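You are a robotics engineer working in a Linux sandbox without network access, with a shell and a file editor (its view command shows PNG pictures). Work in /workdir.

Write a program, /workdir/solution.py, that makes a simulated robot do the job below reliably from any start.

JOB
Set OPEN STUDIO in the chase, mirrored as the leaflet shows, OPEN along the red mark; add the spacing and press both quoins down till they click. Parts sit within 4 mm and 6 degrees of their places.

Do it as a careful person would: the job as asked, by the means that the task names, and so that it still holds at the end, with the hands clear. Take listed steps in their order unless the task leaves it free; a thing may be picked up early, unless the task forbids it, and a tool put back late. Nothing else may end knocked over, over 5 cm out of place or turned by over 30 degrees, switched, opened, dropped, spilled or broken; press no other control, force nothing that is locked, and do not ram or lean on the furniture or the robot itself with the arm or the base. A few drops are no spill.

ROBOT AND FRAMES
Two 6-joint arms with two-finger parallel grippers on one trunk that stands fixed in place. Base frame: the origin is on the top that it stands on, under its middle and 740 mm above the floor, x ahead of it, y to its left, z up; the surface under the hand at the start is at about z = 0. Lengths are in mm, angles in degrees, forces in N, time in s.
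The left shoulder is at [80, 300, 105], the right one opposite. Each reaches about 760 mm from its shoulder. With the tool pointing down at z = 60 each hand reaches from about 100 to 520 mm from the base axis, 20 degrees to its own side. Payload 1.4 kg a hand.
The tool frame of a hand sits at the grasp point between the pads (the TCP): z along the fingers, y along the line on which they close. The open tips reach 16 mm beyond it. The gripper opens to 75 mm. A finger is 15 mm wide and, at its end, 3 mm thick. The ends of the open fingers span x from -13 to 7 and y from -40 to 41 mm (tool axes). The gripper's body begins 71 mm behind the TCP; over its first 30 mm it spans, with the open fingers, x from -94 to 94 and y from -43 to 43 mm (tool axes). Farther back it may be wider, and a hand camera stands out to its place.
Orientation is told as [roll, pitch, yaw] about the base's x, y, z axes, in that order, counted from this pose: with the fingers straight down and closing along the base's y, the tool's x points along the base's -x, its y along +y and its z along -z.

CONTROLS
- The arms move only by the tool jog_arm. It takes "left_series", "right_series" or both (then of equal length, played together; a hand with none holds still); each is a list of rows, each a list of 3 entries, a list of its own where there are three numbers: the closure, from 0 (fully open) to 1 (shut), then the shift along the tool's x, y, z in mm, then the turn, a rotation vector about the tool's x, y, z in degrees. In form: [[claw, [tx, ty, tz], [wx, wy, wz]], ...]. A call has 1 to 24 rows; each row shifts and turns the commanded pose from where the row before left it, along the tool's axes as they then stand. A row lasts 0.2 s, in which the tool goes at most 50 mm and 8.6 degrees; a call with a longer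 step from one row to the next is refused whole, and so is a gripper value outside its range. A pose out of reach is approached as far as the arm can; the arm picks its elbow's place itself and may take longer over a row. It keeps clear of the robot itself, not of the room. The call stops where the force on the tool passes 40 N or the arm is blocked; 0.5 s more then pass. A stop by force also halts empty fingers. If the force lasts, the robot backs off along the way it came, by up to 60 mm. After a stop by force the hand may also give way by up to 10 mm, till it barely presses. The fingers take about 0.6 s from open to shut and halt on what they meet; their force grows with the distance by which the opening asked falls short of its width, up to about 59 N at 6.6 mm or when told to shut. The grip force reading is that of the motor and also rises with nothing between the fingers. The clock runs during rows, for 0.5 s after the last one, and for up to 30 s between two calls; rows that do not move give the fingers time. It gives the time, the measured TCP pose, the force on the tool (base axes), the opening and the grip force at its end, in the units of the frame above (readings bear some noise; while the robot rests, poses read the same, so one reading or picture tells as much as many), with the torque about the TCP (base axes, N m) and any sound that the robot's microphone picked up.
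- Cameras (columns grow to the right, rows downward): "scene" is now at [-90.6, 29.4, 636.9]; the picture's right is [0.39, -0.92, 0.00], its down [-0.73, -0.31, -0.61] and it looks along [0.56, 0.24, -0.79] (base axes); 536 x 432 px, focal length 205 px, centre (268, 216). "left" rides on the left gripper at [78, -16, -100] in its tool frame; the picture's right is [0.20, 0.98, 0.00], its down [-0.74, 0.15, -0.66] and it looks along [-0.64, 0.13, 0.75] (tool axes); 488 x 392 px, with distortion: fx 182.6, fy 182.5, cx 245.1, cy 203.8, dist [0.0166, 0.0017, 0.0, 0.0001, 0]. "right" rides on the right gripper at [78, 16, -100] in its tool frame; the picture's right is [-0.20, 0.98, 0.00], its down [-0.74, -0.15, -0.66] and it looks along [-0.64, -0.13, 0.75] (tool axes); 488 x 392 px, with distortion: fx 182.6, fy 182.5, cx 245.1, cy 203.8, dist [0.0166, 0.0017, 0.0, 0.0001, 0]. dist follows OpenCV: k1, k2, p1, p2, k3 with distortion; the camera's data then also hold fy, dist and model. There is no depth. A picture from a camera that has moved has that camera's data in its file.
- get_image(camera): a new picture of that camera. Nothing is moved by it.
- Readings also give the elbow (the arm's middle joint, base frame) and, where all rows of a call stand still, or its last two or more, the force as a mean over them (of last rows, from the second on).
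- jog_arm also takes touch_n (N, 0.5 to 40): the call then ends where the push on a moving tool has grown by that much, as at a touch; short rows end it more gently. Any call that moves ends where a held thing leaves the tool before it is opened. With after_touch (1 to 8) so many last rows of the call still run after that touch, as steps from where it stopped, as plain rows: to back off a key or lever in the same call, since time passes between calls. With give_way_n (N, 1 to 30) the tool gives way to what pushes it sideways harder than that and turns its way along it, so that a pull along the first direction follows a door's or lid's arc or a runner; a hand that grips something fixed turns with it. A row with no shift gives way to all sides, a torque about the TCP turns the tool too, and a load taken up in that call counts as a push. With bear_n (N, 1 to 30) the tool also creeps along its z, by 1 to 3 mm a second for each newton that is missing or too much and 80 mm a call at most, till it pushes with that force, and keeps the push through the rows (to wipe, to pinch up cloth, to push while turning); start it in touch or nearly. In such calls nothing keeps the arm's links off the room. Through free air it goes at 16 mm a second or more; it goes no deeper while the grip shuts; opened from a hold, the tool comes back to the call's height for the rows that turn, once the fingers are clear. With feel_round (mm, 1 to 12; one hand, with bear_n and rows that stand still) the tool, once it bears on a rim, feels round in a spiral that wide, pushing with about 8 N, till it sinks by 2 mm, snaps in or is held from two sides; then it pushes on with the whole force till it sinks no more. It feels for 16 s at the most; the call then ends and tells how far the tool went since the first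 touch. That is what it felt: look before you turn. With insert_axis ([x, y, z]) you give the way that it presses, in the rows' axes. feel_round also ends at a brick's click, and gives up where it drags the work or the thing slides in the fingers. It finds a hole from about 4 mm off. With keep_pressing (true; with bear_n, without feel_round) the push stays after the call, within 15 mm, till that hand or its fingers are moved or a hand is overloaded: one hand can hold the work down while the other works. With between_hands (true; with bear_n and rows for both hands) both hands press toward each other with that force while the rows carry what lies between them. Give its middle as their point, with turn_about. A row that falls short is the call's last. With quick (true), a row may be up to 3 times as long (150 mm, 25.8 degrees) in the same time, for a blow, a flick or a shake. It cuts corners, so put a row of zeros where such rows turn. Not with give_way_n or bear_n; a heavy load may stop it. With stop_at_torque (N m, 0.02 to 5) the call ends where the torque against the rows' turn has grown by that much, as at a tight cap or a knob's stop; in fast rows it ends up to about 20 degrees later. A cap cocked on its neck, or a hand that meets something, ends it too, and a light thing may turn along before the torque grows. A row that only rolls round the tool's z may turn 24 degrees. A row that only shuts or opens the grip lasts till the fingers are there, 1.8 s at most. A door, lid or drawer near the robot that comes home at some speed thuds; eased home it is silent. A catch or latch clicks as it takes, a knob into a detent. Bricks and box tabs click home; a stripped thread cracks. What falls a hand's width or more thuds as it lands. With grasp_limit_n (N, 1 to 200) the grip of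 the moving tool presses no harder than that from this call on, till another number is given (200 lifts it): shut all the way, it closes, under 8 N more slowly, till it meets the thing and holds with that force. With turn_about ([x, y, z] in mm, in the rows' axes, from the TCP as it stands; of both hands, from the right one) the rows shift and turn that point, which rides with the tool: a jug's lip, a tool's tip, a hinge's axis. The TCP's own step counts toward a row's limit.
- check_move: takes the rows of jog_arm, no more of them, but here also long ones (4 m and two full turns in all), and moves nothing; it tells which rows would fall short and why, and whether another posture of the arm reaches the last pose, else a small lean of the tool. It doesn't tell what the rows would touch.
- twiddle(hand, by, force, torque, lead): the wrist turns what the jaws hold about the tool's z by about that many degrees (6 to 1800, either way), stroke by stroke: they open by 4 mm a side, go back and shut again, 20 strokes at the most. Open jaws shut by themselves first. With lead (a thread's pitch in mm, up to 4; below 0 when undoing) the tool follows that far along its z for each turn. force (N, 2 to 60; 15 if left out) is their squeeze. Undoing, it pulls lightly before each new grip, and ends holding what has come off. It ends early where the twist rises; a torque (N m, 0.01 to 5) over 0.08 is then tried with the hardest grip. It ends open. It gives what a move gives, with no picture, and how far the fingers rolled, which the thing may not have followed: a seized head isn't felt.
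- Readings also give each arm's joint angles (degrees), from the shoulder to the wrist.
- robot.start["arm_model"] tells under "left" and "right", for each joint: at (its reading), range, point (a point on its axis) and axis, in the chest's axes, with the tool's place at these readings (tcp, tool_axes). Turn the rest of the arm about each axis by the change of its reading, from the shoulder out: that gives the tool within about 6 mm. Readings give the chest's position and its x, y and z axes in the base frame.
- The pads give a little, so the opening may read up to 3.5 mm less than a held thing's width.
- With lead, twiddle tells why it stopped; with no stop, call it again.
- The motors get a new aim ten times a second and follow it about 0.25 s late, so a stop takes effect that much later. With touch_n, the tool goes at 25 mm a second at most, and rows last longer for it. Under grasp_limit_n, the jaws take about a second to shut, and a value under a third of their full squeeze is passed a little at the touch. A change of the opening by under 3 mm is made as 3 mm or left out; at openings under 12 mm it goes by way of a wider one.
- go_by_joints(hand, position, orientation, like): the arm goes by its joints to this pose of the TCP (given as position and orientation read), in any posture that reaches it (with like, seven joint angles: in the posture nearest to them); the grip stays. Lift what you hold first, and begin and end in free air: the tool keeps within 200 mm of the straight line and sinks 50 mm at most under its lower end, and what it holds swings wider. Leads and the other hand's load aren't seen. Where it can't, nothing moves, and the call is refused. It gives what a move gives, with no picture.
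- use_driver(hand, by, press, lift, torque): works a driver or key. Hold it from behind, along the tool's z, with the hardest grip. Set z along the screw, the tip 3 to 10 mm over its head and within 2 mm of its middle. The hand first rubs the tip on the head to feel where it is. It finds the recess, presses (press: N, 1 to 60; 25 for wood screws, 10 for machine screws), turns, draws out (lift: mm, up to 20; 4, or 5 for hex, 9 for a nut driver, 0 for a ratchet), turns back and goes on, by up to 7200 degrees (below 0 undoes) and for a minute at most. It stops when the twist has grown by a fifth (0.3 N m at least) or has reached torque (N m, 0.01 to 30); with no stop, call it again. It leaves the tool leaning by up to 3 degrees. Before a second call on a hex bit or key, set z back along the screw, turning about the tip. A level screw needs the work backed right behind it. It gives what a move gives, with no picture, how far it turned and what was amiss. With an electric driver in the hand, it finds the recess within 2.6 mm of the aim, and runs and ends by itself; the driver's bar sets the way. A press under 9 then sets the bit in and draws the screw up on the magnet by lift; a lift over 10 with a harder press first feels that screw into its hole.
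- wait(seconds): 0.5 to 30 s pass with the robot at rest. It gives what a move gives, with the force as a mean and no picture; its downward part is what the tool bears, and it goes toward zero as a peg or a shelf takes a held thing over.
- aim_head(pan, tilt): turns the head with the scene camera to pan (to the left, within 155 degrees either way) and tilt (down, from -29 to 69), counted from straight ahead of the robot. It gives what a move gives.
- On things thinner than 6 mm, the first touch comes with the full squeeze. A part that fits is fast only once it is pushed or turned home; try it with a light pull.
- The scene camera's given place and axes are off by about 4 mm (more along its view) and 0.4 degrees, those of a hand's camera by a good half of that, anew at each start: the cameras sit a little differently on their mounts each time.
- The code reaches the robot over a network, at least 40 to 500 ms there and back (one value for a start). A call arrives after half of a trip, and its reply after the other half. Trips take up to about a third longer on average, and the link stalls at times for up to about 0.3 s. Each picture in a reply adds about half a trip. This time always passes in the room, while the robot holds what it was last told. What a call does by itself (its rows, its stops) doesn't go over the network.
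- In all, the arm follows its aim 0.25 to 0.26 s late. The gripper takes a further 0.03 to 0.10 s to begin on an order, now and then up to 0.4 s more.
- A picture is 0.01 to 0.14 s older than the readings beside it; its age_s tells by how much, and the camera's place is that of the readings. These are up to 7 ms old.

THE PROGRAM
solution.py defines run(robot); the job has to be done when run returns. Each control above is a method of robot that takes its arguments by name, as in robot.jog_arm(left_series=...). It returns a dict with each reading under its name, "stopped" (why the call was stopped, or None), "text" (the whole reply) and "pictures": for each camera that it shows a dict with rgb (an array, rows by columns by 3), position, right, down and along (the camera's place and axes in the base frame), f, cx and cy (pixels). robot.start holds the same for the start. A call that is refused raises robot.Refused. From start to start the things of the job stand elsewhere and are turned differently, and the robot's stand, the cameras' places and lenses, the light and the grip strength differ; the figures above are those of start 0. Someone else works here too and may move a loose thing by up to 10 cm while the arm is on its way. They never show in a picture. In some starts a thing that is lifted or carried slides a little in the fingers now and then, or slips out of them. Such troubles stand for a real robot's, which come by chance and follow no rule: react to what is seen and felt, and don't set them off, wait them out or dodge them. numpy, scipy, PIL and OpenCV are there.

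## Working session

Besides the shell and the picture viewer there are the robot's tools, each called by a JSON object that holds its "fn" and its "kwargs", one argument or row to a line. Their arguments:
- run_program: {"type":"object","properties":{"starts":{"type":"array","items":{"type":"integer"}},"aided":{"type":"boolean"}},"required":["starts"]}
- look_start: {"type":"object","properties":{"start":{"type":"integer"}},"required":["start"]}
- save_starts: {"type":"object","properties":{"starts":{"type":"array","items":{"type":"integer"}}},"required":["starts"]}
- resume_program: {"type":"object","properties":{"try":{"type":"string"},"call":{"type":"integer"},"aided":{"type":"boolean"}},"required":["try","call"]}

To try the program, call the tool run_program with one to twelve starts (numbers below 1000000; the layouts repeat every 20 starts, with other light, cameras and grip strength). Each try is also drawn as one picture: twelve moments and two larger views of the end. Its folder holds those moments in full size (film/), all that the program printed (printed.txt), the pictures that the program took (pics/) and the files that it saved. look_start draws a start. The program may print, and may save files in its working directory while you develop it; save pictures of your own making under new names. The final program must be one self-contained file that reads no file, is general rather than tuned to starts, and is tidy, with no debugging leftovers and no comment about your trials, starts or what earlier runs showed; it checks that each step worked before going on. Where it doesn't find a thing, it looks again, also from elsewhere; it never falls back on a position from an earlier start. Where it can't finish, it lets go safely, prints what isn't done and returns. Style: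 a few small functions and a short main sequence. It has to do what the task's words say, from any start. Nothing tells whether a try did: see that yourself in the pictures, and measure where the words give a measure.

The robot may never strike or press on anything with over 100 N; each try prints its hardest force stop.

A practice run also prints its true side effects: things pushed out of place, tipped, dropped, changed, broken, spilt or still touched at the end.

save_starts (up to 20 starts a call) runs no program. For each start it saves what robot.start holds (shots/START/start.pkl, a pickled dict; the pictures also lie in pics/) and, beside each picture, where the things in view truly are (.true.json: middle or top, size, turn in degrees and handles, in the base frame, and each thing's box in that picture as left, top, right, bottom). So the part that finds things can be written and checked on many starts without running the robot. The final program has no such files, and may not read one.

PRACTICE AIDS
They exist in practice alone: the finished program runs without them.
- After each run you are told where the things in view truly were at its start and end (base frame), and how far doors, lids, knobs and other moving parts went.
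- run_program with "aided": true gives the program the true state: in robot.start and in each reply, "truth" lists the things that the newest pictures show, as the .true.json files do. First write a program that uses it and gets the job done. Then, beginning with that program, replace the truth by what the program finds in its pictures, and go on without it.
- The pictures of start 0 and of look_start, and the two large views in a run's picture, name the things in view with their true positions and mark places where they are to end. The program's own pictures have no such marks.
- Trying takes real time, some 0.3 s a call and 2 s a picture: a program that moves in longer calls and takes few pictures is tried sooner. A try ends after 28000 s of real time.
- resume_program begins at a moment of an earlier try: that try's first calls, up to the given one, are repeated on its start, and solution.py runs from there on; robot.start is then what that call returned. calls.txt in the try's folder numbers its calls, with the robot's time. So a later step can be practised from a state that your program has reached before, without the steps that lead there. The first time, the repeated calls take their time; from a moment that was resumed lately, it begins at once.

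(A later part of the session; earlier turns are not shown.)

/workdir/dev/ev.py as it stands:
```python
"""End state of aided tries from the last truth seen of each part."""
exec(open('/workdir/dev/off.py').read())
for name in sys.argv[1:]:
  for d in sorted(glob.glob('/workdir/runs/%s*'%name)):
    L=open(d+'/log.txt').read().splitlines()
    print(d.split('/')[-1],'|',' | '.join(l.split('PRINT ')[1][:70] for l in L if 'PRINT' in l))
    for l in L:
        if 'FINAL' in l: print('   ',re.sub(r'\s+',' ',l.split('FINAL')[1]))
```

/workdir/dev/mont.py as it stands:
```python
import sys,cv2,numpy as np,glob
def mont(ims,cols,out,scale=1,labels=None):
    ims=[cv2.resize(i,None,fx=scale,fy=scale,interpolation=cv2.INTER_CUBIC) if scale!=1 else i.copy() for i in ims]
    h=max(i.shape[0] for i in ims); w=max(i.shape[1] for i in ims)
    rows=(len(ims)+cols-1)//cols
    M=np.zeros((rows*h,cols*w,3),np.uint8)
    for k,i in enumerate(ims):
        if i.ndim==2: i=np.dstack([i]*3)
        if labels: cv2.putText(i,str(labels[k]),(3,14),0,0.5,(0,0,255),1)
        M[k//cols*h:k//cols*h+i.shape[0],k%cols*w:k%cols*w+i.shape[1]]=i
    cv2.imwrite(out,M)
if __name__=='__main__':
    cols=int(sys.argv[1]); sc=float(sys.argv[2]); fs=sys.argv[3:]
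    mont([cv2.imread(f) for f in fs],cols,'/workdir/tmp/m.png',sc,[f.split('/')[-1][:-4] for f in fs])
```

{"fn": "run_program", "kwargs": {
  "starts": [4,7,10,11,12,13,14,15,16,17,18,1],
  "aided": true
}}

```text
start 4: the program ran to its end; ended at 2121 s after 1579 calls; force stops 0; side effects: none; picture: runs/021_start4/film.png
truly, at the start (base frame, mm): type chase middle [301.0, 210.0, 17.0], turned 149.0 degrees; blank spacing block middle [554.0, 433.0, 18.0], turned -56.0 degrees; letter o block middle [378.0, 5.0, 21.0], turned 130.0 degrees; letter p block middle [458.0, 285.0, 21.0], turned -115.0 degrees; letter e block middle [484.0, 357.0, 21.0], turned 49.0 degrees; letter n block middle [248.0, -99.0, 21.0], turned -173.0 degrees; blank spacing block middle [343.0, 457.0, 9.0], turned -174.0 degrees; letter s block middle [401.0, 354.0, 21.0], turned -179.0 degrees; letter t block middle [458.0, 96.0, 21.0], turned -16.0 degrees; letter u block middle [540.0, 302.0, 21.0], turned -135.0 degrees; letter d block middle [494.0, 483.0, 21.0], turned 79.0 degrees; letter i block middle [636.0, 316.0, 21.0], turned 3.0 degrees; letter o block middle [484.0, 578.0, 12.0], turned 47.0 degrees; pale wooden reglet middle [213.0, 13.0, 18.0], turned -135.0 degrees; blue furniture bar middle [183.0, 43.0, 18.0], turned -135.0 degrees; long quoin middle [152.0, 73.0, 20.0], turned -135.0 degrees
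truly, at the end (base frame, mm): type chase middle [301.0, 209.0, 17.0], turned 149.0 degrees; blank spacing block middle [327.0, 140.0, 22.0], turned 149.0 degrees; letter o block middle [234.0, 196.0, 25.0], turned 149.0 degrees; letter p block middle [259.0, 181.0, 25.0], turned 149.0 degrees; letter e block middle [281.0, 168.0, 25.0], turned 149.0 degrees; letter n block middle [305.0, 153.0, 25.0], turned 149.0 degrees; blank spacing block middle [213.0, 209.0, 22.0], turned 149.0 degrees; letter s block middle [244.0, 254.0, 25.0], turned 149.0 degrees; letter t block middle [266.0, 241.0, 25.0], turned 149.0 degrees; letter u block middle [289.0, 227.0, 25.0], turned 149.0 degrees; letter d block middle [314.0, 213.0, 25.0], turned 149.0 degrees; letter i block middle [331.0, 203.0, 25.0], turned -31.0 degrees; letter o block middle [350.0, 192.0, 25.0], turned -31.0 degrees; pale wooden reglet middle [284.0, 198.0, 22.0], turned -31.0 degrees; blue furniture bar middle [314.0, 248.0, 22.0], turned -30.0 degrees; long quoin middle [323.0, 262.0, 24.0], turned -31.0 degrees
Setback: the arm was stopped: stopped in row 4 (left hand): the held thing left the tool; the commanded pose is now the measured one
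Setback: the arm was stopped: stopped in row 5 (left hand): the held thing left the tool; the commanded pose is now the measured one
The forme is set and locked.

start 7: the program ran to its end; ended at 1433 s after 1119 calls; force stops 0; side effects: none; picture: runs/021_start7/film.png
truly, at the start (base frame, mm): type chase middle [332.0, 205.0, 17.0], turned -135.0 degrees; blank spacing block middle [487.0, 354.0, 18.0], turned -135.0 degrees; letter o block middle [441.0, 99.0, 21.0], turned 89.0 degrees; letter p block middle [511.0, 303.0, 21.0], turned -36.0 degrees; letter e block middle [355.0, 451.0, 12.0], turned 49.0 degrees; letter n block middle [237.0, -59.0, 21.0], turned -70.0 degrees; blank spacing block middle [510.0, 550.0, 9.0], turned -143.0 degrees; letter s block middle [381.0, 347.0, 21.0], turned -125.0 degrees; letter t block middle [383.0, 39.0, 21.0], turned 165.0 degrees; letter u block middle [655.0, 318.0, 21.0], turned -74.0 degrees; letter d block middle [533.0, 400.0, 21.0], turned -135.0 degrees; letter i block middle [492.0, 257.0, 21.0], turned -135.0 degrees; letter o block middle [453.0, 402.0, 21.0], turned -33.0 degrees; pale wooden reglet middle [209.0, 17.0, 18.0], turned -135.0 degrees; blue furniture bar middle [180.0, 47.0, 18.0], turned -135.0 degrees; long quoin middle [149.0, 77.0, 20.0], turned -135.0 degrees
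truly, at the end (base frame, mm): type chase middle [334.0, 204.0, 17.0], turned -135.0 degrees; blank spacing block middle [312.0, 119.0, 22.0], turned -135.0 degrees; letter o block middle [364.0, 249.0, 25.0], turned -135.0 degrees; letter p block middle [350.0, 157.0, 25.0], turned -135.0 degrees; letter e block middle [368.0, 175.0, 25.0], turned -135.0 degrees; letter n block middle [387.0, 194.0, 25.0], turned 45.0 degrees; blank spacing block middle [405.0, 212.0, 22.0], turned -135.0 degrees; letter s block middle [276.0, 160.0, 25.0], turned -135.0 degrees; letter t block middle [294.0, 178.0, 25.0], turned -135.0 degrees; letter u block middle [313.0, 197.0, 25.0], turned -135.0 degrees; letter d block middle [333.0, 218.0, 25.0], turned -135.0 degrees; letter i block middle [347.0, 232.0, 25.0], turned -135.0 degrees; letter o block middle [330.0, 136.0, 25.0], turned 45.0 degrees; pale wooden reglet middle [340.0, 185.0, 22.0], turned 45.0 degrees; blue furniture bar middle [299.0, 227.0, 22.0], turned 45.0 degrees; long quoin middle [287.0, 239.0, 24.0], turned 45.0 degrees
Setback: the fingers missed the E
Setback: the reglet is not where it was put
The forme is set and locked.

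start 10: the program ran to its end; ended at 1559 s after 1232 calls; force stops 0; side effects: none; picture: runs/021_start10/film.png
truly, at the start (base frame, mm): type chase middle [332.0, 205.0, 17.0], turned -135.0 degrees; blank spacing block middle [519.0, 390.0, 18.0], turned -1.0 degrees; letter o block middle [351.0, -4.0, 21.0], turned -135.0 degrees; letter p block middle [521.0, 289.0, 21.0], turned 82.0 degrees; letter e block middle [458.0, 603.0, 12.0], turned -162.0 degrees; letter n block middle [216.0, -115.0, 21.0], turned -147.0 degrees; blank spacing block middle [482.0, 451.0, 18.0], turned -135.0 degrees; letter s block middle [441.0, 308.0, 21.0], turned -135.0 degrees; letter t block middle [283.0, -25.0, 21.0], turned 170.0 degrees; letter u block middle [623.0, 291.0, 21.0], turned 41.0 degrees; letter d block middle [565.0, 442.0, 18.0], turned -90.0 degrees; letter i block middle [669.0, 330.0, 19.0], turned 120.0 degrees; letter o block middle [292.0, 470.0, 12.0], turned 62.0 degrees; pale wooden reglet middle [209.0, 17.0, 18.0], turned -135.0 degrees; blue furniture bar middle [180.0, 47.0, 18.0], turned -135.0 degrees; long quoin middle [149.0, 77.0, 20.0], turned -135.0 degrees
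truly, at the end (base frame, mm): type chase middle [334.0, 204.0, 17.0], turned -135.0 degrees; blank spacing block middle [406.0, 212.0, 22.0], turned 45.0 degrees; letter o block middle [363.0, 247.0, 25.0], turned -135.0 degrees; letter p block middle [350.0, 156.0, 25.0], turned -135.0 degrees; letter e block middle [369.0, 175.0, 25.0], turned -135.0 degrees; letter n block middle [388.0, 194.0, 25.0], turned -135.0 degrees; blank spacing block middle [313.0, 118.0, 22.0], turned -135.0 degrees; letter s block middle [276.0, 159.0, 25.0], turned -135.0 degrees; letter t block middle [294.0, 178.0, 25.0], turned -135.0 degrees; letter u block middle [313.0, 197.0, 25.0], turned -135.0 degrees; letter d block middle [333.0, 217.0, 25.0], turned -135.0 degrees; letter i block middle [348.0, 231.0, 25.0], turned 45.0 degrees; letter o block middle [330.0, 136.0, 25.0], turned 45.0 degrees; pale wooden reglet middle [340.0, 185.0, 22.0], turned 45.0 degrees; blue furniture bar middle [300.0, 225.0, 22.0], turned 45.0 degrees; long quoin middle [287.0, 239.0, 24.0], turned 45.0 degrees
Not done: the reglet is not in its place

start 11: the program ran to its end; ended at 1308 s after 905 calls; force stops 0; side effects: none; picture: runs/021_start11/film.png
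truly, at the start (base frame, mm): type chase middle [327.0, 233.0, 17.0], turned -132.0 degrees; blank spacing block middle [488.0, 458.0, 18.0], turned 59.0 degrees; letter o block middle [529.0, 142.0, 17.0], turned -47.0 degrees; letter p block middle [645.0, 298.0, 21.0], turned 20.0 degrees; letter e block middle [390.0, 359.0, 21.0], turned -135.0 degrees; letter n block middle [188.0, -122.0, 17.0], turned -140.0 degrees; blank spacing block middle [357.0, 456.0, 9.0], turned -96.0 degrees; letter s block middle [441.0, 308.0, 21.0], turned -135.0 degrees; letter t block middle [364.0, 36.0, 21.0], turned -138.0 degrees; letter u block middle [528.0, 325.0, 21.0], turned -88.0 degrees; letter d block middle [491.0, 381.0, 21.0], turned -31.0 degrees; letter i block middle [638.0, 384.0, 7.0], turned 58.0 degrees; letter o block middle [549.0, 536.0, 12.0], turned -43.0 degrees; pale wooden reglet middle [208.0, -28.0, 18.0], turned -47.0 degrees; blue furniture bar middle [236.0, 130.0, 18.0], turned 136.0 degrees; long quoin middle [149.0, 77.0, 20.0], turned -135.0 degrees
truly, at the end (base frame, mm): type chase middle [328.0, 232.0, 17.0], turned -132.0 degrees; blank spacing block middle [399.0, 243.0, 22.0], turned 48.0 degrees; letter o block middle [529.0, 141.0, 17.0], turned -47.0 degrees; letter p block middle [346.0, 185.0, 25.0], turned -132.0 degrees; letter e block middle [363.0, 204.0, 25.0], turned -132.0 degrees; letter n block middle [382.0, 225.0, 25.0], turned 48.0 degrees; blank spacing block middle [311.0, 146.0, 22.0], turned -132.0 degrees; letter s block middle [265.0, 191.0, 25.0], turned -132.0 degrees; letter t block middle [282.0, 210.0, 25.0], turned -132.0 degrees; letter u block middle [302.0, 229.0, 25.0], turned -132.0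 degrees; letter d block middle [319.0, 251.0, 25.0], turned -132.0 degrees; letter i block middle [638.0, 384.0, 7.0], turned 58.0 degrees; letter o block middle [327.0, 164.0, 25.0], turned 48.0 degrees; pale wooden reglet middle [335.0, 214.0, 22.0], turned 48.0 degrees; blue furniture bar middle [236.0, 130.0, 18.0], turned 136.0 degrees; long quoin middle [149.0, 77.0, 20.0], turned -135.0 degrees
Setback: the I can't be taken
Setback: the I can't be taken
Setback: the I can't be taken
Setback: the I can't be taken
Setback: the I can't be taken
Not done: the S is not in its place; the T is not in its place; the U is not in its place; the D is not in its place; the I is not in its place; the O is not in its place; the blue bar is not in its place; the long quoin is not in its place; the short quoin is not in its place

start 12: the program ran to its end; ended at 1340 s after 999 calls; force stops 0; side effects: none; picture: runs/021_start12/film.png
truly, at the start (base frame, mm): type chase middle [332.0, 205.0, 17.0], turned -135.0 degrees; blank spacing block middle [487.0, 354.0, 18.0], turned -135.0 degrees; letter o block middle [405.0, 83.0, 21.0], turned -136.0 degrees; letter p block middle [520.0, 299.0, 21.0], turned -71.0 degrees; letter e block middle [354.0, 388.0, 17.0], turned 18.0 degrees; letter n block middle [270.0, -123.0, 17.0], turned 165.0 degrees; blank spacing block middle [532.0, 475.0, 14.0], turned 10.0 degrees; letter s block middle [446.0, 431.0, 21.0], turned 67.0 degrees; letter t block middle [346.0, -17.0, 21.0], turned -151.0 degrees; letter u block middle [645.0, 313.0, 21.0], turned -124.0 degrees; letter d block middle [533.0, 400.0, 21.0], turned -135.0 degrees; letter i block middle [637.0, 250.0, 18.0], turned 62.0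 degrees; letter o block middle [407.0, 361.0, 21.0], turned 146.0 degrees; pale wooden reglet middle [209.0, 17.0, 18.0], turned -135.0 degrees; blue furniture bar middle [180.0, 47.0, 18.0], turned -135.0 degrees; long quoin middle [149.0, 77.0, 20.0], turned -135.0 degrees
truly, at the end (base frame, mm): type chase middle [334.0, 204.0, 17.0], turned -135.0 degrees; blank spacing block middle [313.0, 119.0, 22.0], turned -135.0 degrees; letter o block middle [362.0, 247.0, 25.0], turned 45.0 degrees; letter p block middle [350.0, 157.0, 25.0], turned -135.0 degrees; letter e block middle [368.0, 175.0, 25.0], turned -135.0 degrees; letter n block middle [389.0, 195.0, 25.0], turned -135.0 degrees; blank spacing block middle [407.0, 214.0, 22.0], turned 45.0 degrees; letter s block middle [276.0, 160.0, 25.0], turned 45.0 degrees; letter t block middle [294.0, 178.0, 25.0], turned -135.0 degrees; letter u block middle [313.0, 197.0, 25.0], turned -135.0 degrees; letter d block middle [333.0, 217.0, 25.0], turned -135.0 degrees; letter i block middle [347.0, 232.0, 25.0], turned 45.0 degrees; letter o block middle [330.0, 136.0, 25.0], turned -135.0 degrees; pale wooden reglet middle [340.0, 186.0, 22.0], turned 45.0 degrees; blue furniture bar middle [300.0, 226.0, 22.0], turned 45.0 degrees; long quoin middle [287.0, 239.0, 24.0], turned 45.0 degrees
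Setback: the reglet is not where it was put
The forme is set and locked.

start 13: the program ran to its end; ended at 2121 s after 1712 calls; force stops 1, the hardest at 47 N; side effects: none; picture: runs/021_start13/film.png
truly, at the start (base frame, mm): type chase middle [286.0, 228.0, 17.0], turned 121.0 degrees; blank spacing block middle [546.0, 553.0, 9.0], turned -70.0 degrees; letter o block middle [385.0, 15.0, 21.0], turned 34.0 degrees; letter p block middle [623.0, 386.0, 17.0], turned -48.0 degrees; letter e block middle [286.0, 459.0, 12.0], turned 37.0 degrees; letter n block middle [237.0, -112.0, 21.0], turned 62.0 degrees; blank spacing block middle [552.0, 418.0, 18.0], turned -135.0 degrees; letter s block middle [441.0, 308.0, 21.0], turned -135.0 degrees; letter t block middle [304.0, -53.0, 21.0], turned 103.0 degrees; letter u block middle [538.0, 303.0, 21.0], turned -135.0 degrees; letter d block middle [453.0, 409.0, 21.0], turned 70.0 degrees; letter i block middle [667.0, 305.0, 21.0], turned 72.0 degrees; letter o block middle [376.0, 455.0, 12.0], turned -146.0 degrees; pale wooden reglet middle [202.0, -24.0, 18.0], turned 68.0 degrees; blue furniture bar middle [180.0, 47.0, 18.0], turned -135.0 degrees; long quoin middle [149.0, 77.0, 20.0], turned -135.0 degrees
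truly, at the end (base frame, mm): type chase middle [285.0, 228.0, 17.0], turned 121.0 degrees; blank spacing block middle [276.0, 156.0, 22.0], turned -59.0 degrees; letter o block middle [326.0, 182.0, 25.0], turned 123.0 degrees; letter p block middle [236.0, 223.0, 25.0], turned 121.0 degrees; letter e block middle [249.0, 201.0, 25.0], turned 121.0 degrees; letter n block middle [263.0, 177.0, 25.0], turned 121.0 degrees; blank spacing block middle [208.0, 269.0, 22.0], turned 121.0 degrees; letter s block middle [257.0, 294.0, 25.0], turned 121.0 degrees; letter t block middle [270.0, 273.0, 25.0], turned 121.0 degrees; letter u block middle [284.0, 249.0, 25.0], turned 121.0 degrees; letter d block middle [299.0, 225.0, 25.0], turned 121.0 degrees; letter i block middle [309.0, 207.0, 25.0], turned -59.0 degrees; letter o block middle [221.0, 248.0, 25.0], turned 121.0 degrees; pale wooden reglet middle [266.0, 226.0, 22.0], turned 121.0 degrees; blue furniture bar middle [316.0, 255.0, 22.0], turned -58.0 degrees; long quoin middle [331.0, 264.0, 24.0], turned -59.0 degrees
Setback: the U is not where it was
Setback: the arm was stopped: stopped in row 1 (left hand): the force on the tool passed its limit at 47 N (the readings are from after the stop); the commanded pose is now the measured one
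Setback: the short quoin is missing
Setback: the short quoin is missing
Setback: the short quoin is missing
Setback: the short quoin is missing
Not done: the O is not in its place; the short quoin is not in its place

start 14: the program ran to its end; ended at 2254 s after 1415 calls; force stops 0; side effects: none; picture: runs/021_start14/film.png
truly, at the start (base frame, mm): type chase middle [332.0, 205.0, 17.0], turned -135.0 degrees; blank spacing block middle [544.0, 473.0, 14.0], turned -39.0 degrees; letter o block middle [389.0, 82.0, 21.0], turned -178.0 degrees; letter p block middle [637.0, 282.0, 21.0], turned 87.0 degrees; letter e block middle [409.0, 325.0, 21.0], turned 16.0 degrees; letter n block middle [223.0, -16.0, 21.0], turned -68.0 degrees; blank spacing block middle [347.0, 375.0, 14.0], turned 52.0 degrees; letter s block middle [317.0, 429.0, 12.0], turned 155.0 degrees; letter t block middle [315.0, -52.0, 21.0], turned 54.0 degrees; letter u block middle [640.0, 366.0, 17.0], turned 132.0 degrees; letter d block middle [467.0, 352.0, 21.0], turned 46.0 degrees; letter i block middle [605.0, 409.0, 16.0], turned -85.0 degrees; letter o block middle [447.0, 417.0, 21.0], turned 162.0 degrees; pale wooden reglet middle [183.0, 15.0, 18.0], turned 39.0 degrees; blue furniture bar middle [195.0, 161.0, 18.0], turned 139.0 degrees; long quoin middle [149.0, 77.0, 20.0], turned -135.0 degrees
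truly, at the end (base frame, mm): type chase middle [333.0, 204.0, 17.0], turned -135.0 degrees; blank spacing block middle [405.0, 213.0, 22.0], turned 45.0 degrees; letter o block middle [329.0, 137.0, 25.0], turned -135.0 degrees; letter p block middle [350.0, 157.0, 25.0], turned -135.0 degrees; letter e block middle [368.0, 175.0, 25.0], turned -135.0 degrees; letter n block middle [387.0, 195.0, 25.0], turned 45.0 degrees; blank spacing block middle [312.0, 119.0, 22.0], turned -135.0 degrees; letter s block middle [275.0, 160.0, 25.0], turned -135.0 degrees; letter t block middle [293.0, 178.0, 25.0], turned -135.0 degrees; letter u block middle [312.0, 198.0, 25.0], turned -135.0 degrees; letter d block middle [332.0, 218.0, 25.0], turned -135.0 degrees; letter i block middle [346.0, 233.0, 25.0], turned -135.0 degrees; letter o block middle [360.0, 249.0, 25.0], turned -135.0 degrees; pale wooden reglet middle [339.0, 186.0, 22.0], turned -135.0 degrees; blue furniture bar middle [298.0, 228.0, 22.0], turned -135.0 degrees; long quoin middle [286.0, 239.0, 24.0], turned 45.0 degrees
Setback: the O is not where it was
Setback: the arm was stopped: stopped in row 3 (left hand): the held thing left the tool; the commanded pose is now the measured one
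Setback: the arm was stopped: stopped in row 3 (left hand): the held thing left the tool; the commanded pose is now the measured one
The forme is set and locked.

start 15: the program ran to its end; ended at 1667 s after 1661 calls; force stops 0; side effects: none; picture: runs/021_start15/film.png
truly, at the start (base frame, mm): type chase middle [287.0, 223.0, 17.0], turned 144.0 degrees; blank spacing block middle [487.0, 354.0, 18.0], turned -135.0 degrees; letter o block middle [424.0, 93.0, 21.0], turned 34.0 degrees; letter p block middle [682.0, 328.0, 17.0], turned 161.0 degrees; letter e block middle [370.0, 370.0, 21.0], turned -74.0 degrees; letter n block middle [128.0, -68.0, 16.0], turned -47.0 degrees; blank spacing block middle [308.0, 498.0, 9.0], turned 107.0 degrees; letter s block middle [430.0, 328.0, 21.0], turned 131.0 degrees; letter t block middle [378.0, 32.0, 21.0], turned -7.0 degrees; letter u block middle [595.0, 272.0, 21.0], turned 176.0 degrees; letter d block middle [520.0, 432.0, 21.0], turned 162.0 degrees; letter i block middle [542.0, 363.0, 21.0], turned -51.0 degrees; letter o block middle [315.0, 412.0, 12.0], turned 36.0 degrees; pale wooden reglet middle [209.0, 17.0, 18.0], turned -135.0 degrees; blue furniture bar middle [180.0, 47.0, 18.0], turned -135.0 degrees; long quoin middle [167.0, 83.0, 17.0], turned -137.0 degrees
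truly, at the end (base frame, mm): type chase middle [284.0, 220.0, 17.0], turned 144.0 degrees; blank spacing block middle [303.0, 150.0, 22.0], turned 144.0 degrees; letter o block middle [333.0, 197.0, 25.0], turned -36.0 degrees; letter p block middle [240.0, 196.0, 25.0], turned 144.0 degrees; letter e block middle [260.0, 181.0, 25.0], turned 144.0 degrees; letter n block middle [282.0, 165.0, 25.0], turned -36.0 degrees; blank spacing block middle [197.0, 228.0, 22.0], turned 144.0 degrees; letter s block middle [232.0, 271.0, 25.0], turned 144.0 degrees; letter t block middle [253.0, 256.0, 25.0], turned 144.0 degrees; letter u block middle [275.0, 240.0, 25.0], turned 144.0 degrees; letter d block middle [299.0, 223.0, 25.0], turned 144.0 degrees; letter i block middle [315.0, 210.0, 25.0], turned -36.0 degrees; letter o block middle [217.0, 213.0, 25.0], turned -36.0 degrees; pale wooden reglet middle [267.0, 211.0, 22.0], turned -36.0 degrees; blue furniture bar middle [303.0, 257.0, 22.0], turned -36.0 degrees; long quoin middle [312.0, 271.0, 24.0], turned -36.0 degrees
The forme is set and locked.

start 16: the program ran to its end; ended at 3113 s after 2026 calls; force stops 0; side effects: none; picture: runs/021_start16/film.png
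truly, at the start (base frame, mm): type chase middle [306.0, 260.0, 17.0], turned 125.0 degrees; blank spacing block middle [459.0, 375.0, 18.0], turned 6.0 degrees; letter o block middle [418.0, 132.0, 21.0], turned 108.0 degrees; letter p block middle [629.0, 391.0, 16.0], turned 70.0 degrees; letter e block middle [500.0, 414.0, 21.0], turned 33.0 degrees; letter n block middle [260.0, -50.0, 21.0], turned -122.0 degrees; blank spacing block middle [540.0, 465.0, 15.0], turned -169.0 degrees; letter s block middle [441.0, 308.0, 21.0], turned -135.0 degrees; letter t block middle [363.0, 48.0, 21.0], turned -180.0 degrees; letter u block middle [564.0, 325.0, 21.0], turned 11.0 degrees; letter d block middle [341.0, 468.0, 12.0], turned -3.0 degrees; letter i block middle [492.0, 257.0, 21.0], turned -135.0 degrees; letter o block middle [401.0, 431.0, 16.0], turned 126.0 degrees; pale wooden reglet middle [163.0, -52.0, 18.0], turned -118.0 degrees; blue furniture bar middle [180.0, 47.0, 18.0], turned -135.0 degrees; long quoin middle [149.0, 77.0, 20.0], turned -135.0 degrees
truly, at the end (base frame, mm): type chase middle [307.0, 259.0, 17.0], turned 125.0 degrees; blank spacing block middle [227.0, 295.0, 22.0], turned -55.0 degrees; letter o block middle [344.0, 222.0, 25.0], turned 125.0 degrees; letter p block middle [257.0, 251.0, 25.0], turned 125.0 degrees; letter e block middle [272.0, 230.0, 25.0], turned 125.0 degrees; letter n block middle [288.0, 207.0, 25.0], turned -55.0 degrees; blank spacing block middle [302.0, 186.0, 22.0], turned 125.0 degrees; letter s block middle [274.0, 323.0, 25.0], turned 125.0 degrees; letter t block middle [288.0, 302.0, 25.0], turned 125.0 degrees; letter u block middle [304.0, 280.0, 25.0], turned 125.0 degrees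; letter d block middle [320.0, 257.0, 25.0], turned 125.0 degrees; letter i block middle [332.0, 240.0, 25.0], turned 125.0 degrees; letter o block middle [241.0, 274.0, 25.0], turned -55.0 degrees; pale wooden reglet middle [287.0, 256.0, 22.0], turned -55.0 degrees; blue furniture bar middle [334.0, 288.0, 22.0], turned -55.0 degrees; long quoin middle [349.0, 298.0, 24.0], turned -55.0 degrees
Setback: the fingers missed the blank
Setback: the reglet is not where it was put
Setback: the reglet is not where it was put
Setback: the short quoin does not click
Setback: the blank is missing
Setback: the blank is missing
Setback: the chase is not where it was
Setback: the chase is not where it was
Setback: the chase is not where it was
Setback: the chase is not where it was
Not done: the blank is not in its place; the O is not in its place; the P is not in its place; the E is not in its place; the N is not in its place; the blank is not in its place; the reglet is not in its place; the S is not in its place; the D is not in its place; the I is not in its place; the O is not in its place; the short quoin is not in its place

start 17: the program ran to its end; ended at 1952 s after 1517 calls; force stops 1, the hardest at 49 N; side effects: none; picture: runs/021_start17/film.png
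truly, at the start (base frame, mm): type chase middle [315.0, 240.0, 17.0], turned 157.0 degrees; letter o block middle [433.0, 67.0, 21.0], turned -46.0 degrees; letter p block middle [649.0, 255.0, 17.0], turned 26.0 degrees; letter e block middle [286.0, 453.0, 12.0], turned -121.0 degrees; letter n block middle [231.0, -102.0, 21.0], turned -12.0 degrees; blank spacing block middle [559.0, 507.0, 9.0], turned -136.0 degrees; letter s block middle [441.0, 308.0, 21.0], turned -135.0 degrees; letter t block middle [300.0, -20.0, 21.0], turned -119.0 degrees; letter u block middle [678.0, 311.0, 21.0], turned 32.0 degrees; letter d block middle [486.0, 443.0, 21.0], turned 76.0 degrees; letter i block middle [509.0, 277.0, 21.0], turned -172.0 degrees; letter o block middle [436.0, 405.0, 21.0], turned -135.0 degrees; pale wooden reglet middle [150.0, -88.0, 16.0], turned 45.0 degrees; blue furniture bar middle [192.0, 165.0, 18.0], turned 131.0 degrees; long quoin middle [149.0, 77.0, 20.0], turned -135.0 degrees; short quoin middle [124.0, 129.0, 17.0], turned 114.0 degrees
truly, at the end (base frame, mm): type chase middle [312.0, 234.0, 17.0], turned 157.0 degrees; blank spacing block middle [226.0, 221.0, 22.0], turned 157.0 degrees; letter o block middle [248.0, 212.0, 25.0], turned -23.0 degrees; letter p block middle [275.0, 201.0, 25.0], turned 157.0 degrees; letter e block middle [298.0, 191.0, 25.0], turned 157.0 degrees; letter n block middle [326.0, 180.0, 25.0], turned -24.0 degrees; blank spacing block middle [349.0, 169.0, 22.0], turned 157.0 degrees; letter s block middle [250.0, 271.0, 25.0], turned 157.0 degrees; letter t block middle [274.0, 261.0, 25.0], turned 157.0 degrees; letter u block middle [299.0, 251.0, 25.0], turned 157.0 degrees; letter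 d block middle [325.0, 240.0, 25.0], turned 157.0 degrees; letter i block middle [344.0, 232.0, 25.0], turned 157.0 degrees; letter o block middle [364.0, 224.0, 25.0], turned 157.0 degrees; pale wooden reglet middle [298.0, 221.0, 22.0], turned 158.0 degrees; blue furniture bar middle [321.0, 275.0, 22.0], turned 157.0 degrees; long quoin middle [327.0, 290.0, 24.0], turned -23.0 degrees
Setback: the arm was stopped: stopped in row 1 (left hand): the force on the tool passed its limit at 49 N (the readings are from after the stop); the commanded pose is now the measured one
Setback: the fingers missed the I
The forme is set and locked.

start 18: the program ran to its end; ended at 1827 s after 1378 calls; force stops 1, the hardest at 71 N; side effects: none; picture: runs/021_start18/film.png
truly, at the start (base frame, mm): type chase middle [332.0, 205.0, 17.0], turned -135.0 degrees; blank spacing block middle [487.0, 354.0, 18.0], turned -135.0 degrees; letter o block middle [359.0, 73.0, 21.0], turned -30.0 degrees; letter p block middle [628.0, 379.0, 18.0], turned 83.0 degrees; letter e block middle [391.0, 337.0, 21.0], turned -38.0 degrees; letter n block middle [244.0, -53.0, 21.0], turned -109.0 degrees; blank spacing block middle [495.0, 429.0, 18.0], turned -163.0 degrees; letter s block middle [441.0, 308.0, 21.0], turned -135.0 degrees; letter t block middle [441.0, 84.0, 21.0], turned 118.0 degrees; letter u block middle [579.0, 320.0, 21.0], turned -44.0 degrees; letter d block middle [508.0, 499.0, 18.0], turned 79.0 degrees; letter i block middle [646.0, 308.0, 21.0], turned 87.0 degrees; letter o block middle [358.0, 471.0, 12.0], turned 86.0 degrees; pale wooden reglet middle [227.0, -164.0, 9.0], turned -11.0 degrees; blue furniture bar middle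 [180.0, 47.0, 18.0], turned -135.0 degrees; long quoin middle [149.0, 77.0, 20.0], turned -135.0 degrees
truly, at the end (base frame, mm): type chase middle [333.0, 204.0, 17.0], turned -135.0 degrees; blank spacing block middle [312.0, 119.0, 22.0], turned -135.0 degrees; letter o block middle [361.0, 249.0, 25.0], turned 45.0 degrees; letter p block middle [350.0, 157.0, 25.0], turned -135.0 degrees; letter e block middle [368.0, 175.0, 25.0], turned -135.0 degrees; letter n block middle [387.0, 195.0, 25.0], turned 45.0 degrees; blank spacing block middle [405.0, 213.0, 22.0], turned -135.0 degrees; letter s block middle [276.0, 160.0, 25.0], turned -135.0 degrees; letter t block middle [294.0, 178.0, 25.0], turned -135.0 degrees; letter u block middle [313.0, 197.0, 25.0], turned -135.0 degrees; letter d block middle [333.0, 218.0, 25.0], turned -135.0 degrees; letter i block middle [347.0, 232.0, 25.0], turned 45.0 degrees; letter o block middle [329.0, 137.0, 25.0], turned 45.0 degrees; pale wooden reglet middle [340.0, 186.0, 22.0], turned 45.0 degrees; blue furniture bar middle [298.0, 227.0, 22.0], turned 45.0 degrees; long quoin middle [287.0, 239.0, 24.0], turned 45.0 degrees
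Setback: the arm was stopped: stopped in row 1 (left hand): the force on the tool passed its limit at 71 N (the readings are from after the stop); the commanded pose is now the measured one
Setback: the reglet is not where it was put
The forme is set and locked.

start 1: the simulator could not run this start; take another
```

```bash
cd /workdir && python dev/ev.py 021 2>&1 | cut -c1-420; cat dev/off.py
```

```text
021_start10 | Not done: the reglet is not in its place
     [ 2.4 -0.2 0.1] [-2.1 0.4 -0.4] [-1.5 0.2 0.1] [-2. 0.4 0.6] [-1.8 0.6 -0.3] [-0.8 1.7 -0. ] [-8.8 0.2 -0.1] [-2.5 1.2 0.1] [-2.2 0.8 -0.1] [-2.1 1. -0.1] [-2.3 1. -0.3] [-2.2 1. -0.1] [-1.6 1.1 -0.1] [-1.4 0.4 0.7] [-2.4 -0.3 0. ] [-1.6 1.9 -1.4]
021_start11 | Setback: the I can't be taken | Setback: the I can't be taken | Setback: the I can't be taken | Setback: the I can't be taken | Setback: the I can't be taken | Not done: the S is not in its place; the T is not in its place; the U 
     [ 1.4 0.7 -1.2] [1.2 0.5 0.1] [1.1 0.3 0.5] [1.2 0.6 0.4] [1.1 0.4 0.2] [1.6 0.2 0.1] [0.7 0.3 0.1] [ 1.1 -8.6 -0.2] [ 1. -8.8 0.3] [ 0.9 -7.2 0.1] [ 0.7 -9.1 0.1]
021_start12 | Setback: the reglet is not where it was put | The forme is set and locked.
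     [-0.8 0.2 0.3] [-0.2 0.3 0.5] [-0.4 -0.2 0.7] [-0.2 -0.1 0.3] [-1.8 -0.1 0.3] [-2.1 -0.7 0.2] [-0.3 0.3 0.4] [-0.2 0.8 0.5] [-0.3 0.5 -0.2] [-0.3 0.3 0.3] [-0.4 0.1 0.6] [-0.2 -0.1 0.4] [-0. -0.1 0.7] [-0.1 0.1 0.4] [-0.1 -0.7 0.3] [-0.9 -0.7 0.1]
021_start13 | Setback: the U is not where it was | Setback: the arm was stopped: stopped in row 1 (left hand): the force  | Setback: the short quoin is missing | Setback: the short quoin is missing | Setback: the short quoin is missing | Setback: the short quoin is missing | Not done: the O is not in its place; the short quoin is not in its pla
     [-1.4 0.5 0.5] [-1. 0.5 -0.2] [-1. 0.1 1. ] [-1. 0.3 0.2] [-1.5 0.1 0.2] [-1.3 -0.4 0.7] [-2.2 1. 0.4] [-1.4 1.2 0.4] [-1.2 0.8 0.3] [-1. 0.9 1.4] [-1.6 0.6 1.5] [-1.4 0.5 0.4] [-9.6 -0.7 1.5] [-0.9 0.3 0.7] [-1. -0.2 0. ]
021_start14 | Setback: the O is not where it was | Setback: the arm was stopped: stopped in row 3 (left hand): the held t | Setback: the arm was stopped: stopped in row 3 (left hand): the held t | The forme is set and locked.
     [-0.9 0.5 0.5] [-1.2 0.7 0.1] [-1.6 0.3 0.3] [-1.5 0.4 -0.1] [-1.2 0.5 -0.3] [-0.8 0.1 0.5] [-1.1 -0.1 0.1] [-1.2 1. -0.2] [-1.2 0.8 0.4] [-1.2 0.8 0.7] [-1.3 0.3 0.2] [-0.9 -0.1 -0.2] [-0.8 -1.2 0.2] [-1.2 -0.9 0.3] [-1.2 -0.2 0.6] [-1. -0.3 -0.3]
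021_start15 | The forme is set and locked.
     [-0.3 1.6 -0.2] [-0.1 0.1 -0.3] [0. 0. 0.1] [0.1 0.2 0.1] [ 0.3 0.3 -0.2] [ 0.4 -0.1 0.1] [-0.9 -1.2 -0.7] [-0.6 -0.5 -0.6] [-0.6 -0.7 0.1] [-0.5 -0.5 0.1] [-1. -1. -0.5] [-1.8 0.1 -1.2] [-2. 0.1 -0.2] [-1.9 -0.9 -0.3] [-1.1 -0.6 0. ] [-0.9 -0.2 -0.5]
021_start16 | Setback: the fingers missed the blank | Setback: the reglet is not where it was put | Setback: the reglet is not where it was put | Setback: the short quoin does not click | Setback: the blank is missing | Setback: the blank is missing | Setback: the chase is not where it was | Setback: the chase is not where it was | Setback: the chase is not where it was | Setback: the chase is not where it was | Not 
     [ 3.7 -3.3 -3.7] [ 2. -1.7 -3.3] [ 1.4 0.1 -3.5] [ 3.8 0.6 -5.1] [-0.8 1.1 -5.4]
021_start17 | Setback: the arm was stopped: stopped in row 1 (left hand): the force  | Setback: the fingers missed the I | The forme is set and locked.
     [ 1.9 -0.8 -0.2] [ 2.3 -0.5 0.2] [ 2.1 -0.7 0.3] [ 2.2 -0. -0.5] [ 0.1 -0.4 -1.1] [1.3 0.1 0. ] [ 1.7 -0.7 0.1] [ 1.4 -1.3 -1.1] [ 1.3 -1.2 -0.5] [ 1.1 -1.2 -0.7] [ 0.8 -1.3 -1.1] [ 0.8 -0.6 -1. ] [ 0.9 -0.6 -0.4] [ 1.1 -1.9 -0.9] [ 0.4 -1.1 -1. ] [ 0.8 0. -0.4]
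021_start18 | Setback: the arm was stopped: stopped in row 1 (left hand): the force  | Setback: the reglet is not where it was put | The forme is set and locked.
     [-1. 0.3 0. ] [-0.2 0.7 -0.1] [0.2 0.5 0.3] [0.5 0.7 0.2] [ 0.4 0.9 -0.3] [-0.3 0.3 -0.3] [-0.1 0.3 -0.1] [-0.1 0.7 0.1] [-0.2 0.6 0.3] [-0.2 0.9 -0. ] [-0.4 0.8 0.2] [-0. 0.4 -0.5] [-0. -0.9 0.7] [ 0.2 -1.3 -0. ] [-0.2 -0.4 -0.1] [-0.2 -0. -0.7]
021_start4 | Setback: the arm was stopped: stopped in row 4 (left hand): the held t | Setback: the arm was stopped: stopped in row 5 (left hand): the held t | The forme is set and locked.
     [1.3 0.1 0.1] [ 1.2 -0. -0.3] [ 1. -0. 0.1] [-0. -0.1 0.1] [-0.7 -0.3 0.2] [-1.4 -0.6 -0. ] [ 0.8 -0.6 0.1] [ 0.9 0. -0.8] [ 1. -0.6 -0.1] [ 0.7 -0.5 0.6] [ 0.4 -0.7 0.3] [ 0.6 -1. 0.2] [ 0.6 -2. 0.4] [ 0.8 -1.7 -0.1] [ 0.3 -1. 0.1] [ 0. -1. -0.]
021_start7 | Setback: the fingers missed the E | Setback: the reglet is not where it was put | The forme is set and locked.
     [-0.5 1.5 0.5] [-0.6 0.8 1.6] [-0.2 0.6 0.4] [-0. 0.7 0.2] [ 0.1 0.7 -0.2] [-0.8 0.3 -1. ] [-0.1 -0. 0. ] [-0.1 1. 0. ] [-0.4 0.7 0.2] [-0.4 0.6 0.1] [-0.5 0.4 0.3] [-0.1 -0. 0.4] [-2.4 -0.4 0.1] [ 0.1 -0.7 0.7] [-0.3 -0.4 -0.1] [-0.6 -0.2 -0. ]
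import os; os.environ['OMP_NUM_THREADS']=os.environ['OPENBLAS_NUM_THREADS']='1'
import sys,glob,pickle,time
for f in sorted(glob.glob('/workdir/src/s*.py')): exec(compile(open(f).read(),f,'exec'))
sys.path.insert(0,'/workdir/dev')
from mont import mont
from multiprocessing import Pool
np.set_printoptions(precision=1,suppress=True,linewidth=190)
STARTS=[0,2,3,4,5,6,7,8,9,11]
def kind(t):
    n=t['name']
    if 'letter' in n: return n.split()[1].upper()
    for k,v in dict(blank='blank',reglet='reglet',blue='blue bar',long='long quoin',short='short quoin',chase='chase').items():
        if k in n: return v
def load(s):
    L=pickle.load(open(f'/workdir/runs/007_start{s}/log.pkl','rb')); T={}
    for g in L:
        for t in g['truth']:
            if kind(t): T[(t['name'],round(t['centre'][0]/20),round(t['centre'][1]/20))]=t
    return L,list(T.values())
def draw(v,things,scene=None,z=2,col=(0,255,0)):
    im=cv2.resize(v.rgb[:,:,::-1].clip(0,255).astype(np.uint8),None,fx=z,fy=z,interpolation=cv2.INTER_CUBIC)
    for t in things:
        o=Outline(v,t,things if scene is None else scene)
        for p in v.project(carry(t.T,o.edges[:,:3]))[0]: cv2.circle(im,tuple((((p+.5)*z-.5)*16).round().astype(int).tolist()),6,col,-1,cv2.LINE_AA,4)
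    return im
def yaw(T): return np.degrees(np.arctan2(T[1,0],T[0,0]))
def tilt(T): return np.degrees(np.arccos(np.clip(T[2,2],-1,1)))
NEW=[0,2,3,5,6,8,9,10,14,19]
class Replay:
    """Gives the logged pictures in turn; moves arrive exactly."""
    def __init__(self,s,run='013'):
        self.L=pickle.load(open(f'/workdir/runs/{run}_start{s}/log.pkl','rb')); self.start=self.L[0]; self.i=0; self.T=read_pose(self.start); T={}
        for g in self.L:
            for t in g.get('truth',[]):
                if kind(t): T[(t['name'],round(t['centre'][0]/20),round(t['centre'][1]/20))]=t
        self.truth=list(T.values())
    def jog_arm(self,left_series,**k):
        from scipy.spatial.transform import Rotation as Rot
        for c,t,w in left_series: self.T=self.T@twist(np.r_[t,w])
        return dict(left_position=self.T[:3,3],left_orientation=Rot.from_matrix((self.T@DOWN)[:3,:3]).as_euler('xyz',degrees=True),left_gripper_width=75*(1-c),stopped=None)
    def check_move(self,**k): return {}
    def get_image(self,camera):
        self.i+=1; g=self.L[self.i]; self.T=read_pose(g); return g
class Run:
    """A logged try."""
    def __init__(self,name):
        d=glob.glob('/workdir/runs/%s*/log.pkl'%name)[0]; self.__dict__.update(pickle.load(open(d,'rb'))); self.by={g['call']:g for g in self.pics}
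    def state(self,call):
        s=self.states[max(c for c in self.states if c<=call)]
        class R: start=self.start
        arm,bench=Arm(R),Bench(R); arm.calibration=Calibration(s['cal']); arm.mount=s['mount']
        bench.board,bench.chase,bench.leaflet=(Thing(*s[k]) for k in ('board','chase','leaflet'))
        bench.loose=[Thing(*p) for p in s['loose']]; bench.forme={n:Thing(*p) for n,p in s['forme'].items()}; bench.heap=s['heap'].astype(float)
        return arm,bench
    def view(self,call,arm=None):
        arm=arm or self.state(10**6)[0]; g=self.by[call]; p=g['pictures']['left']; q=backward(View(p).T@np.linalg.inv(arm.given_mount))
        tool=arm.calibration.pose(q); v=View(p,tool@arm.mount,q); v.hide_hand(tool,g['opening']); v.call=call; v.tool=tool; return v
    def truth(self,call): return [t for t in self.by[call].get('truth',[]) if kind(t)]
def crop(v,place,things=(),scene=None,r=70,z=3):
    im=draw(v,list(things),scene,z); u,w=(v.project(np.asarray(place,float))[0]*z).round().astype(int); r*=z
    return np.pad(im,((2*r,2*r),(2*r,2*r),(0,0)))[max(0,w+r):,max(0,u+r):][:2*r,:2*r]
def sheet(ims,n=3,f='tmp/m.png'):
    ims=list(ims); ims+=[0*ims[0]]*(-len(ims)%n); cv2.imwrite(f,np.vstack([np.hstack(ims[i:i+n]) for i in range(0,len(ims),n)]))
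```

```bash
cd /workdir && for s in 4 7 10 11 12 13 14 15 16 17 18; do echo "== $s"; grep -n "   ! " runs/021_start$s/log.txt | grep -v "out of reach" | cut -c1-170 | tail -8; done; ls runs/021_start4
```

```text
== 4
34:[490 c458 r732]    ! stopped in row 4 (left hand): the held thing left the tool; the commanded pose is now the measured one {'stopped in row 4 (left hand)': 'the held 
152:[1750 c1359 r2008]    ! None {'heard': 'snap'}
156:[1787 c1383 r2052]    ! stopped in row 5 (left hand): the held thing left the tool; the commanded pose is now the measured one {'stopped in row 5 (left hand)': 'the h
180:[2104 c1571 r2353]    ! None {'heard': 'snap'}
== 7
161:[1258 c1002 r1642]    ! None {'heard': 'snap'}
180:[1409 c1106 r1832]    ! None {'heard': 'snap'}
== 10
155:[1335 c1064 r1955]    ! None {'heard': 'snap'}
175:[1538 c1220 r2169]    ! None {'heard': 'snap'}
== 11
== 12
145:[1276 c958 r1689]    ! None {'heard': 'snap'}
153:[1322 c991 r1744]    ! None {'heard': 'snap'}
== 13
157:[1583 c1427 r2177]    ! None {'heard': 'snap'}
170:[1731 c1518 r2342]    ! stopped in row 1 (left hand): the force on the tool passed its limit at 47 N (the readings are from after the stop); the commanded pose is now
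== 14
157:[1623 c1029 r1964]    ! None {'heard': 'snap'}
158:[1624 c1030 r1967]    ! None {'heard': 'pop'}
162:[1649 c1041 r1993]    ! stopped in row 3 (left hand): the held thing left the tool; the commanded pose is now the measured one {'stopped in row 3 (left hand)': 'the h
184:[1947 c1236 r2280]    ! stopped in row 3 (left hand): the held thing left the tool; the commanded pose is now the measured one {'stopped in row 3 (left hand)': 'the h
208:[2227 c1402 r2537]    ! None {'heard': 'snap'}
== 15
141:[1471 c1537 r1891]    ! None {'heard': 'snap'}
159:[1649 c1651 r2078]    ! None {'heard': 'snap'}
== 16
160:[2089 c1505 r2496]    ! None {'heard': 'snap'}
== 17
65:[864 c777 r1145]    ! stopped in row 1 (left hand): the force on the tool passed its limit at 49 N (the readings are from after the stop); the commanded pose is now th
152:[1737 c1392 r2055]    ! None {'heard': 'snap'}
171:[1933 c1509 r2285]    ! None {'heard': 'snap'}
== 18
73:[669 c473 r976]    ! stopped in row 1 (left hand): the force on the tool passed its limit at 71 N (the readings are from after the stop); the commanded pose is now the
176:[1589 c1207 r1979]    ! None {'heard': 'snap'}
194:[1803 c1366 r2195]    ! None {'heard': 'snap'}
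calls.txt
film
film.png
log.pkl
log.txt
pics
printed.txt
solution.py
```

```bash
cd /workdir && sed -n 148,215p runs/021_start14/log.txt | cut -c1-210
```

```text
[1523 c948 r1868]   push 13 1 [-0.6 -7.2 -0. ]
[1543 c961 r1886]   closed [-0.5 -0.1  0.5]
[1543 c961 r1886] SET 14 long quoin refusals 0
[1543 c992 r1899]   pick long quoin [156.7  79.8  20. ] y45 t0 s0.75 cost 1.5 spare 12 lean 0 pad [0.  0.  6.1]
[1578 c1003 r1916]   held 15.4/16 seen [-0.4  0.3  0. ] s0.77
[1588 c1010 r1930]   stop 0 after 0.0 slid [-2.7 -1.9  0.3] s0.81
[1599 c1017 r1940]    move calls 5 [ 0.1  0.1 -0.3  0.1 -0.  -0.3]
[1606 c1022 r1947]   offset [-0.   0.1  0.6] s0.65
[1606 c1022 r1947] PRESS 14
[1623 c1029 r1964]    ! None {'heard': 'snap'}
[1624 c1030 r1967]    ! None {'heard': 'pop'}
[1624 c1030 r1967] SET 15 short quoin refusals 0
[1624 c1031 r1980]   pick short quoin [112.  143.6   8.1] y59 t90 s0.77 cost 20.6 spare 12 lean 30 pad [15.  4.  0.]
[1648 c1040 r1991]   held 20.3/21 seen [ 0.7  0.  -0.4] s0.74
[1649 c1041 r1993]    ! stopped in row 3 (left hand): the held thing left the tool; the commanded pose is now the measured one {'stopped in row 3 (left hand)': 'the held thing left the tool; the commanded pose 
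[1649 c1041 r1993] PRINT Setback: the arm was stopped: stopped in row 3 (left hand): the held thing left the tool; the commanded pose is now the measured one
[1707 c1078 r2039] stock views [1047, 1050, 1053, 1056, 1060, 1063, 1066, 1069, 1072, 1075, 1078]
[1712 c1081 r2049] candidates short quoin 0.83
[1725 c1088 r2061]   study short quoin [108.5 148.6   8. ] y59 t90 s0.83 -> short quoin [108.1 148.7   8.1] y58 t90 s0.78
[1725 c1088 r2061] stock missing {}
[1725 c1088 r2061] SET 15 short quoin refusals 0
[1725 c1119 r2085]   pick short quoin [108.1 148.7   8.1] y58 t90 s0.78 cost 24.3 spare 12 lean 10 pad [0. 4. 0.]
[1763 c1130 r2097]    move calls 5 [ 0.6 -0.4  0.8  0.1  0.   0.3]
[1769 c1133 r2102]   held 20.3/21 seen [ 1.3  0.1 -0.7] s0.88
[1783 c1143 r2118]   stop 37 after 23.6 slid [-2.4  0.1 -0. ] s0.79
[1798 c1152 r2142]   pick short quoin [296. 450.   8.] y-40 t90 s0.00 cost 19.2 spare 12 lean 40 pad [15.  6.  0.]
[1822 c1163 r2155]   held 20.6/21 seen [-1.9 -0.   2.6] s0.87
[1829 c1169 r2166]   stop 156 after 15.6 slid [-2.4  0.1 -0.1] s0.79
[1844 c1179 r2182]    move calls 7 [-0.3 -0.8  0.4  0.1 -0.1  0. ]
[1852 c1184 r2203]   pick short quoin [368.  522.   42.5] y180 t90 s0.00 cost 9.9 spare 12 lean 50 pad [15.   0.   6.1]
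[1878 c1195 r2216]   held 15.4/16 seen [ 0.1 -3.2  3.3] s0.66
[1888 c1204 r2231]   stop 19 after 6.4 slid [-0.  -0.4  0.7] s0.68
[1896 c1209 r2239]    move calls 5 [-0.1  0.5  0.2 -0.1 -0.   0.1]
[1920 c1222 r2260]   study short quoin [296.  450.   10.5] y-40 t0 s0.00 -> short quoin [295.8 450.6  10.7] y141 t0 s0.85
[1920 c1223 r2264]   pick short quoin [295.8 450.6  10.7] y141 t0 s0.85 cost 2.0 spare 12 lean 10 pad [-15.    0.    8.1]
[1943 c1232 r2276]   held 15.4/16 seen [-0.8 -1.2 -0.1] s0.84
[1947 c1236 r2280]    ! stopped in row 3 (left hand): the held thing left the tool; the commanded pose is now the measured one {'stopped in row 3 (left hand)': 'the held thing left the tool; the commanded pose 
[1947 c1236 r2280] PRINT Setback: the arm was stopped: stopped in row 3 (left hand): the held thing left the tool; the commanded pose is now the measured one
[2018 c1283 r2333] stock views [1243, 1246, 1249, 1252, 1255, 1258, 1261, 1264, 1267, 1270, 1273, 1276, 1279, 1283]
[2023 c1286 r2337]     chase [ 2.3 -0.9  0.  -0.  -0.   0.1] [338.  207.8  10. ] y-134.6 t0.2
[2023 c1286 r2340] candidates short quoin 0.88
[2038 c1293 r2354]   study short quoin [315.9 450.4   7.9] y128 t90 s0.88 -> short quoin [315.6 449.8   8.1] y128 t90 s0.88
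[2038 c1293 r2354] stock missing {}
[2038 c1293 r2354] SET 15 short quoin refusals 30
[2038 c1294 r2368]   pick short quoin [315.6 449.8   8.1] y128 t90 s0.88 cost 19.3 spare 12 lean 40 pad [-15.   6.   0.]
[2064 c1303 r2379]   held 20.6/21 seen [ 0.5 -0.  -0.5] s0.80
[2074 c1311 r2393]   stop 169 after 15.6 slid [-2.5 -0.   0. ] s0.81
[2092 c1323 r2422]   pick short quoin [368.  522.   42.5] y80 t90 s0.00 cost 9.9 spare 12 lean 50 pad [-15.    0.    6.1]
[2117 c1335 r2433]    move calls 5 [ 1.1 -0.2 -0.2 -0.2  0.3 -0. ]
[2122 c1338 r2437]   held 15.4/16 seen [-0.2 -1.5  0.8] s0.72
[2130 c1344 r2448]   stop 10 after 6.4 slid [ 0.3 -0.   0. ] s0.68
[2158 c1361 r2474]   study short quoin [296.  450.   10.5] y140 t0 s0.00 -> short quoin [296.4 448.   10.7] y140 t0 s0.83
[2158 c1362 r2478]   pick short quoin [296.4 448.   10.7] y140 t0 s0.83 cost 2.0 spare 12 lean 10 pad [-15.    0.    8.1]
[2177 c1370 r2488]   held 15.4/16 seen [-0.3 -1.  -0. ] s0.83
[2183 c1375 r2495]     chase [-1.6  2.1 -0.  -0.  -0.  -0.3] [340.6 207.4  10. ] y-135.0 t0.2
[2183 c1376 r2496]   stop 1 after 0.0 slid [-0.9  0.2  0.4] s0.78
[2191 c1381 r2502]    move calls 5 [-0.6  0.2 -0.3  0.1 -0.1 -0.2]
[2201 c1389 r2513]    move calls 8 [ 0.5  0.6  1.4  0.1  0.1 -0.1]
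[2209 c1394 r2521]   offset [ 0.9  0.4 -0.3] s0.72
[2209 c1394 r2521] PRESS 15
[2227 c1402 r2537]    ! None {'heard': 'snap'}
[2234 c1407 r2546]     chase [ 2.7 -1.3  0.  -0.  -0.  -0.7] [338.4 207.4  10. ] y-134.9 t0.2
[2234 c1407 r2546]     NOT THERE blank [319.1 123.4  23.8] y-134 t0 s0.90 seen blank [319.2 123.2  23.8] y-134 t0 s0.55 exp 5
[2254 c1415 r2560] FINAL [-0.9  0.5  0.5] [-1.2  0.7  0.1] [-1.6  0.3  0.3] [-1.5  0.4 -0.1] [-1.2  0.5 -0.3] [-0.8  0.1  0.5] [-1.1 -0.1  0.1] [-1.2  1.  -0.2] [-1.2  0.8  0.4] [-1.2  0.8  0.7] [-1.3  0.3  0.2
[2254 c1415 r2560] PRINT The forme is set and locked.
[2254 c1415 r2560] END
```

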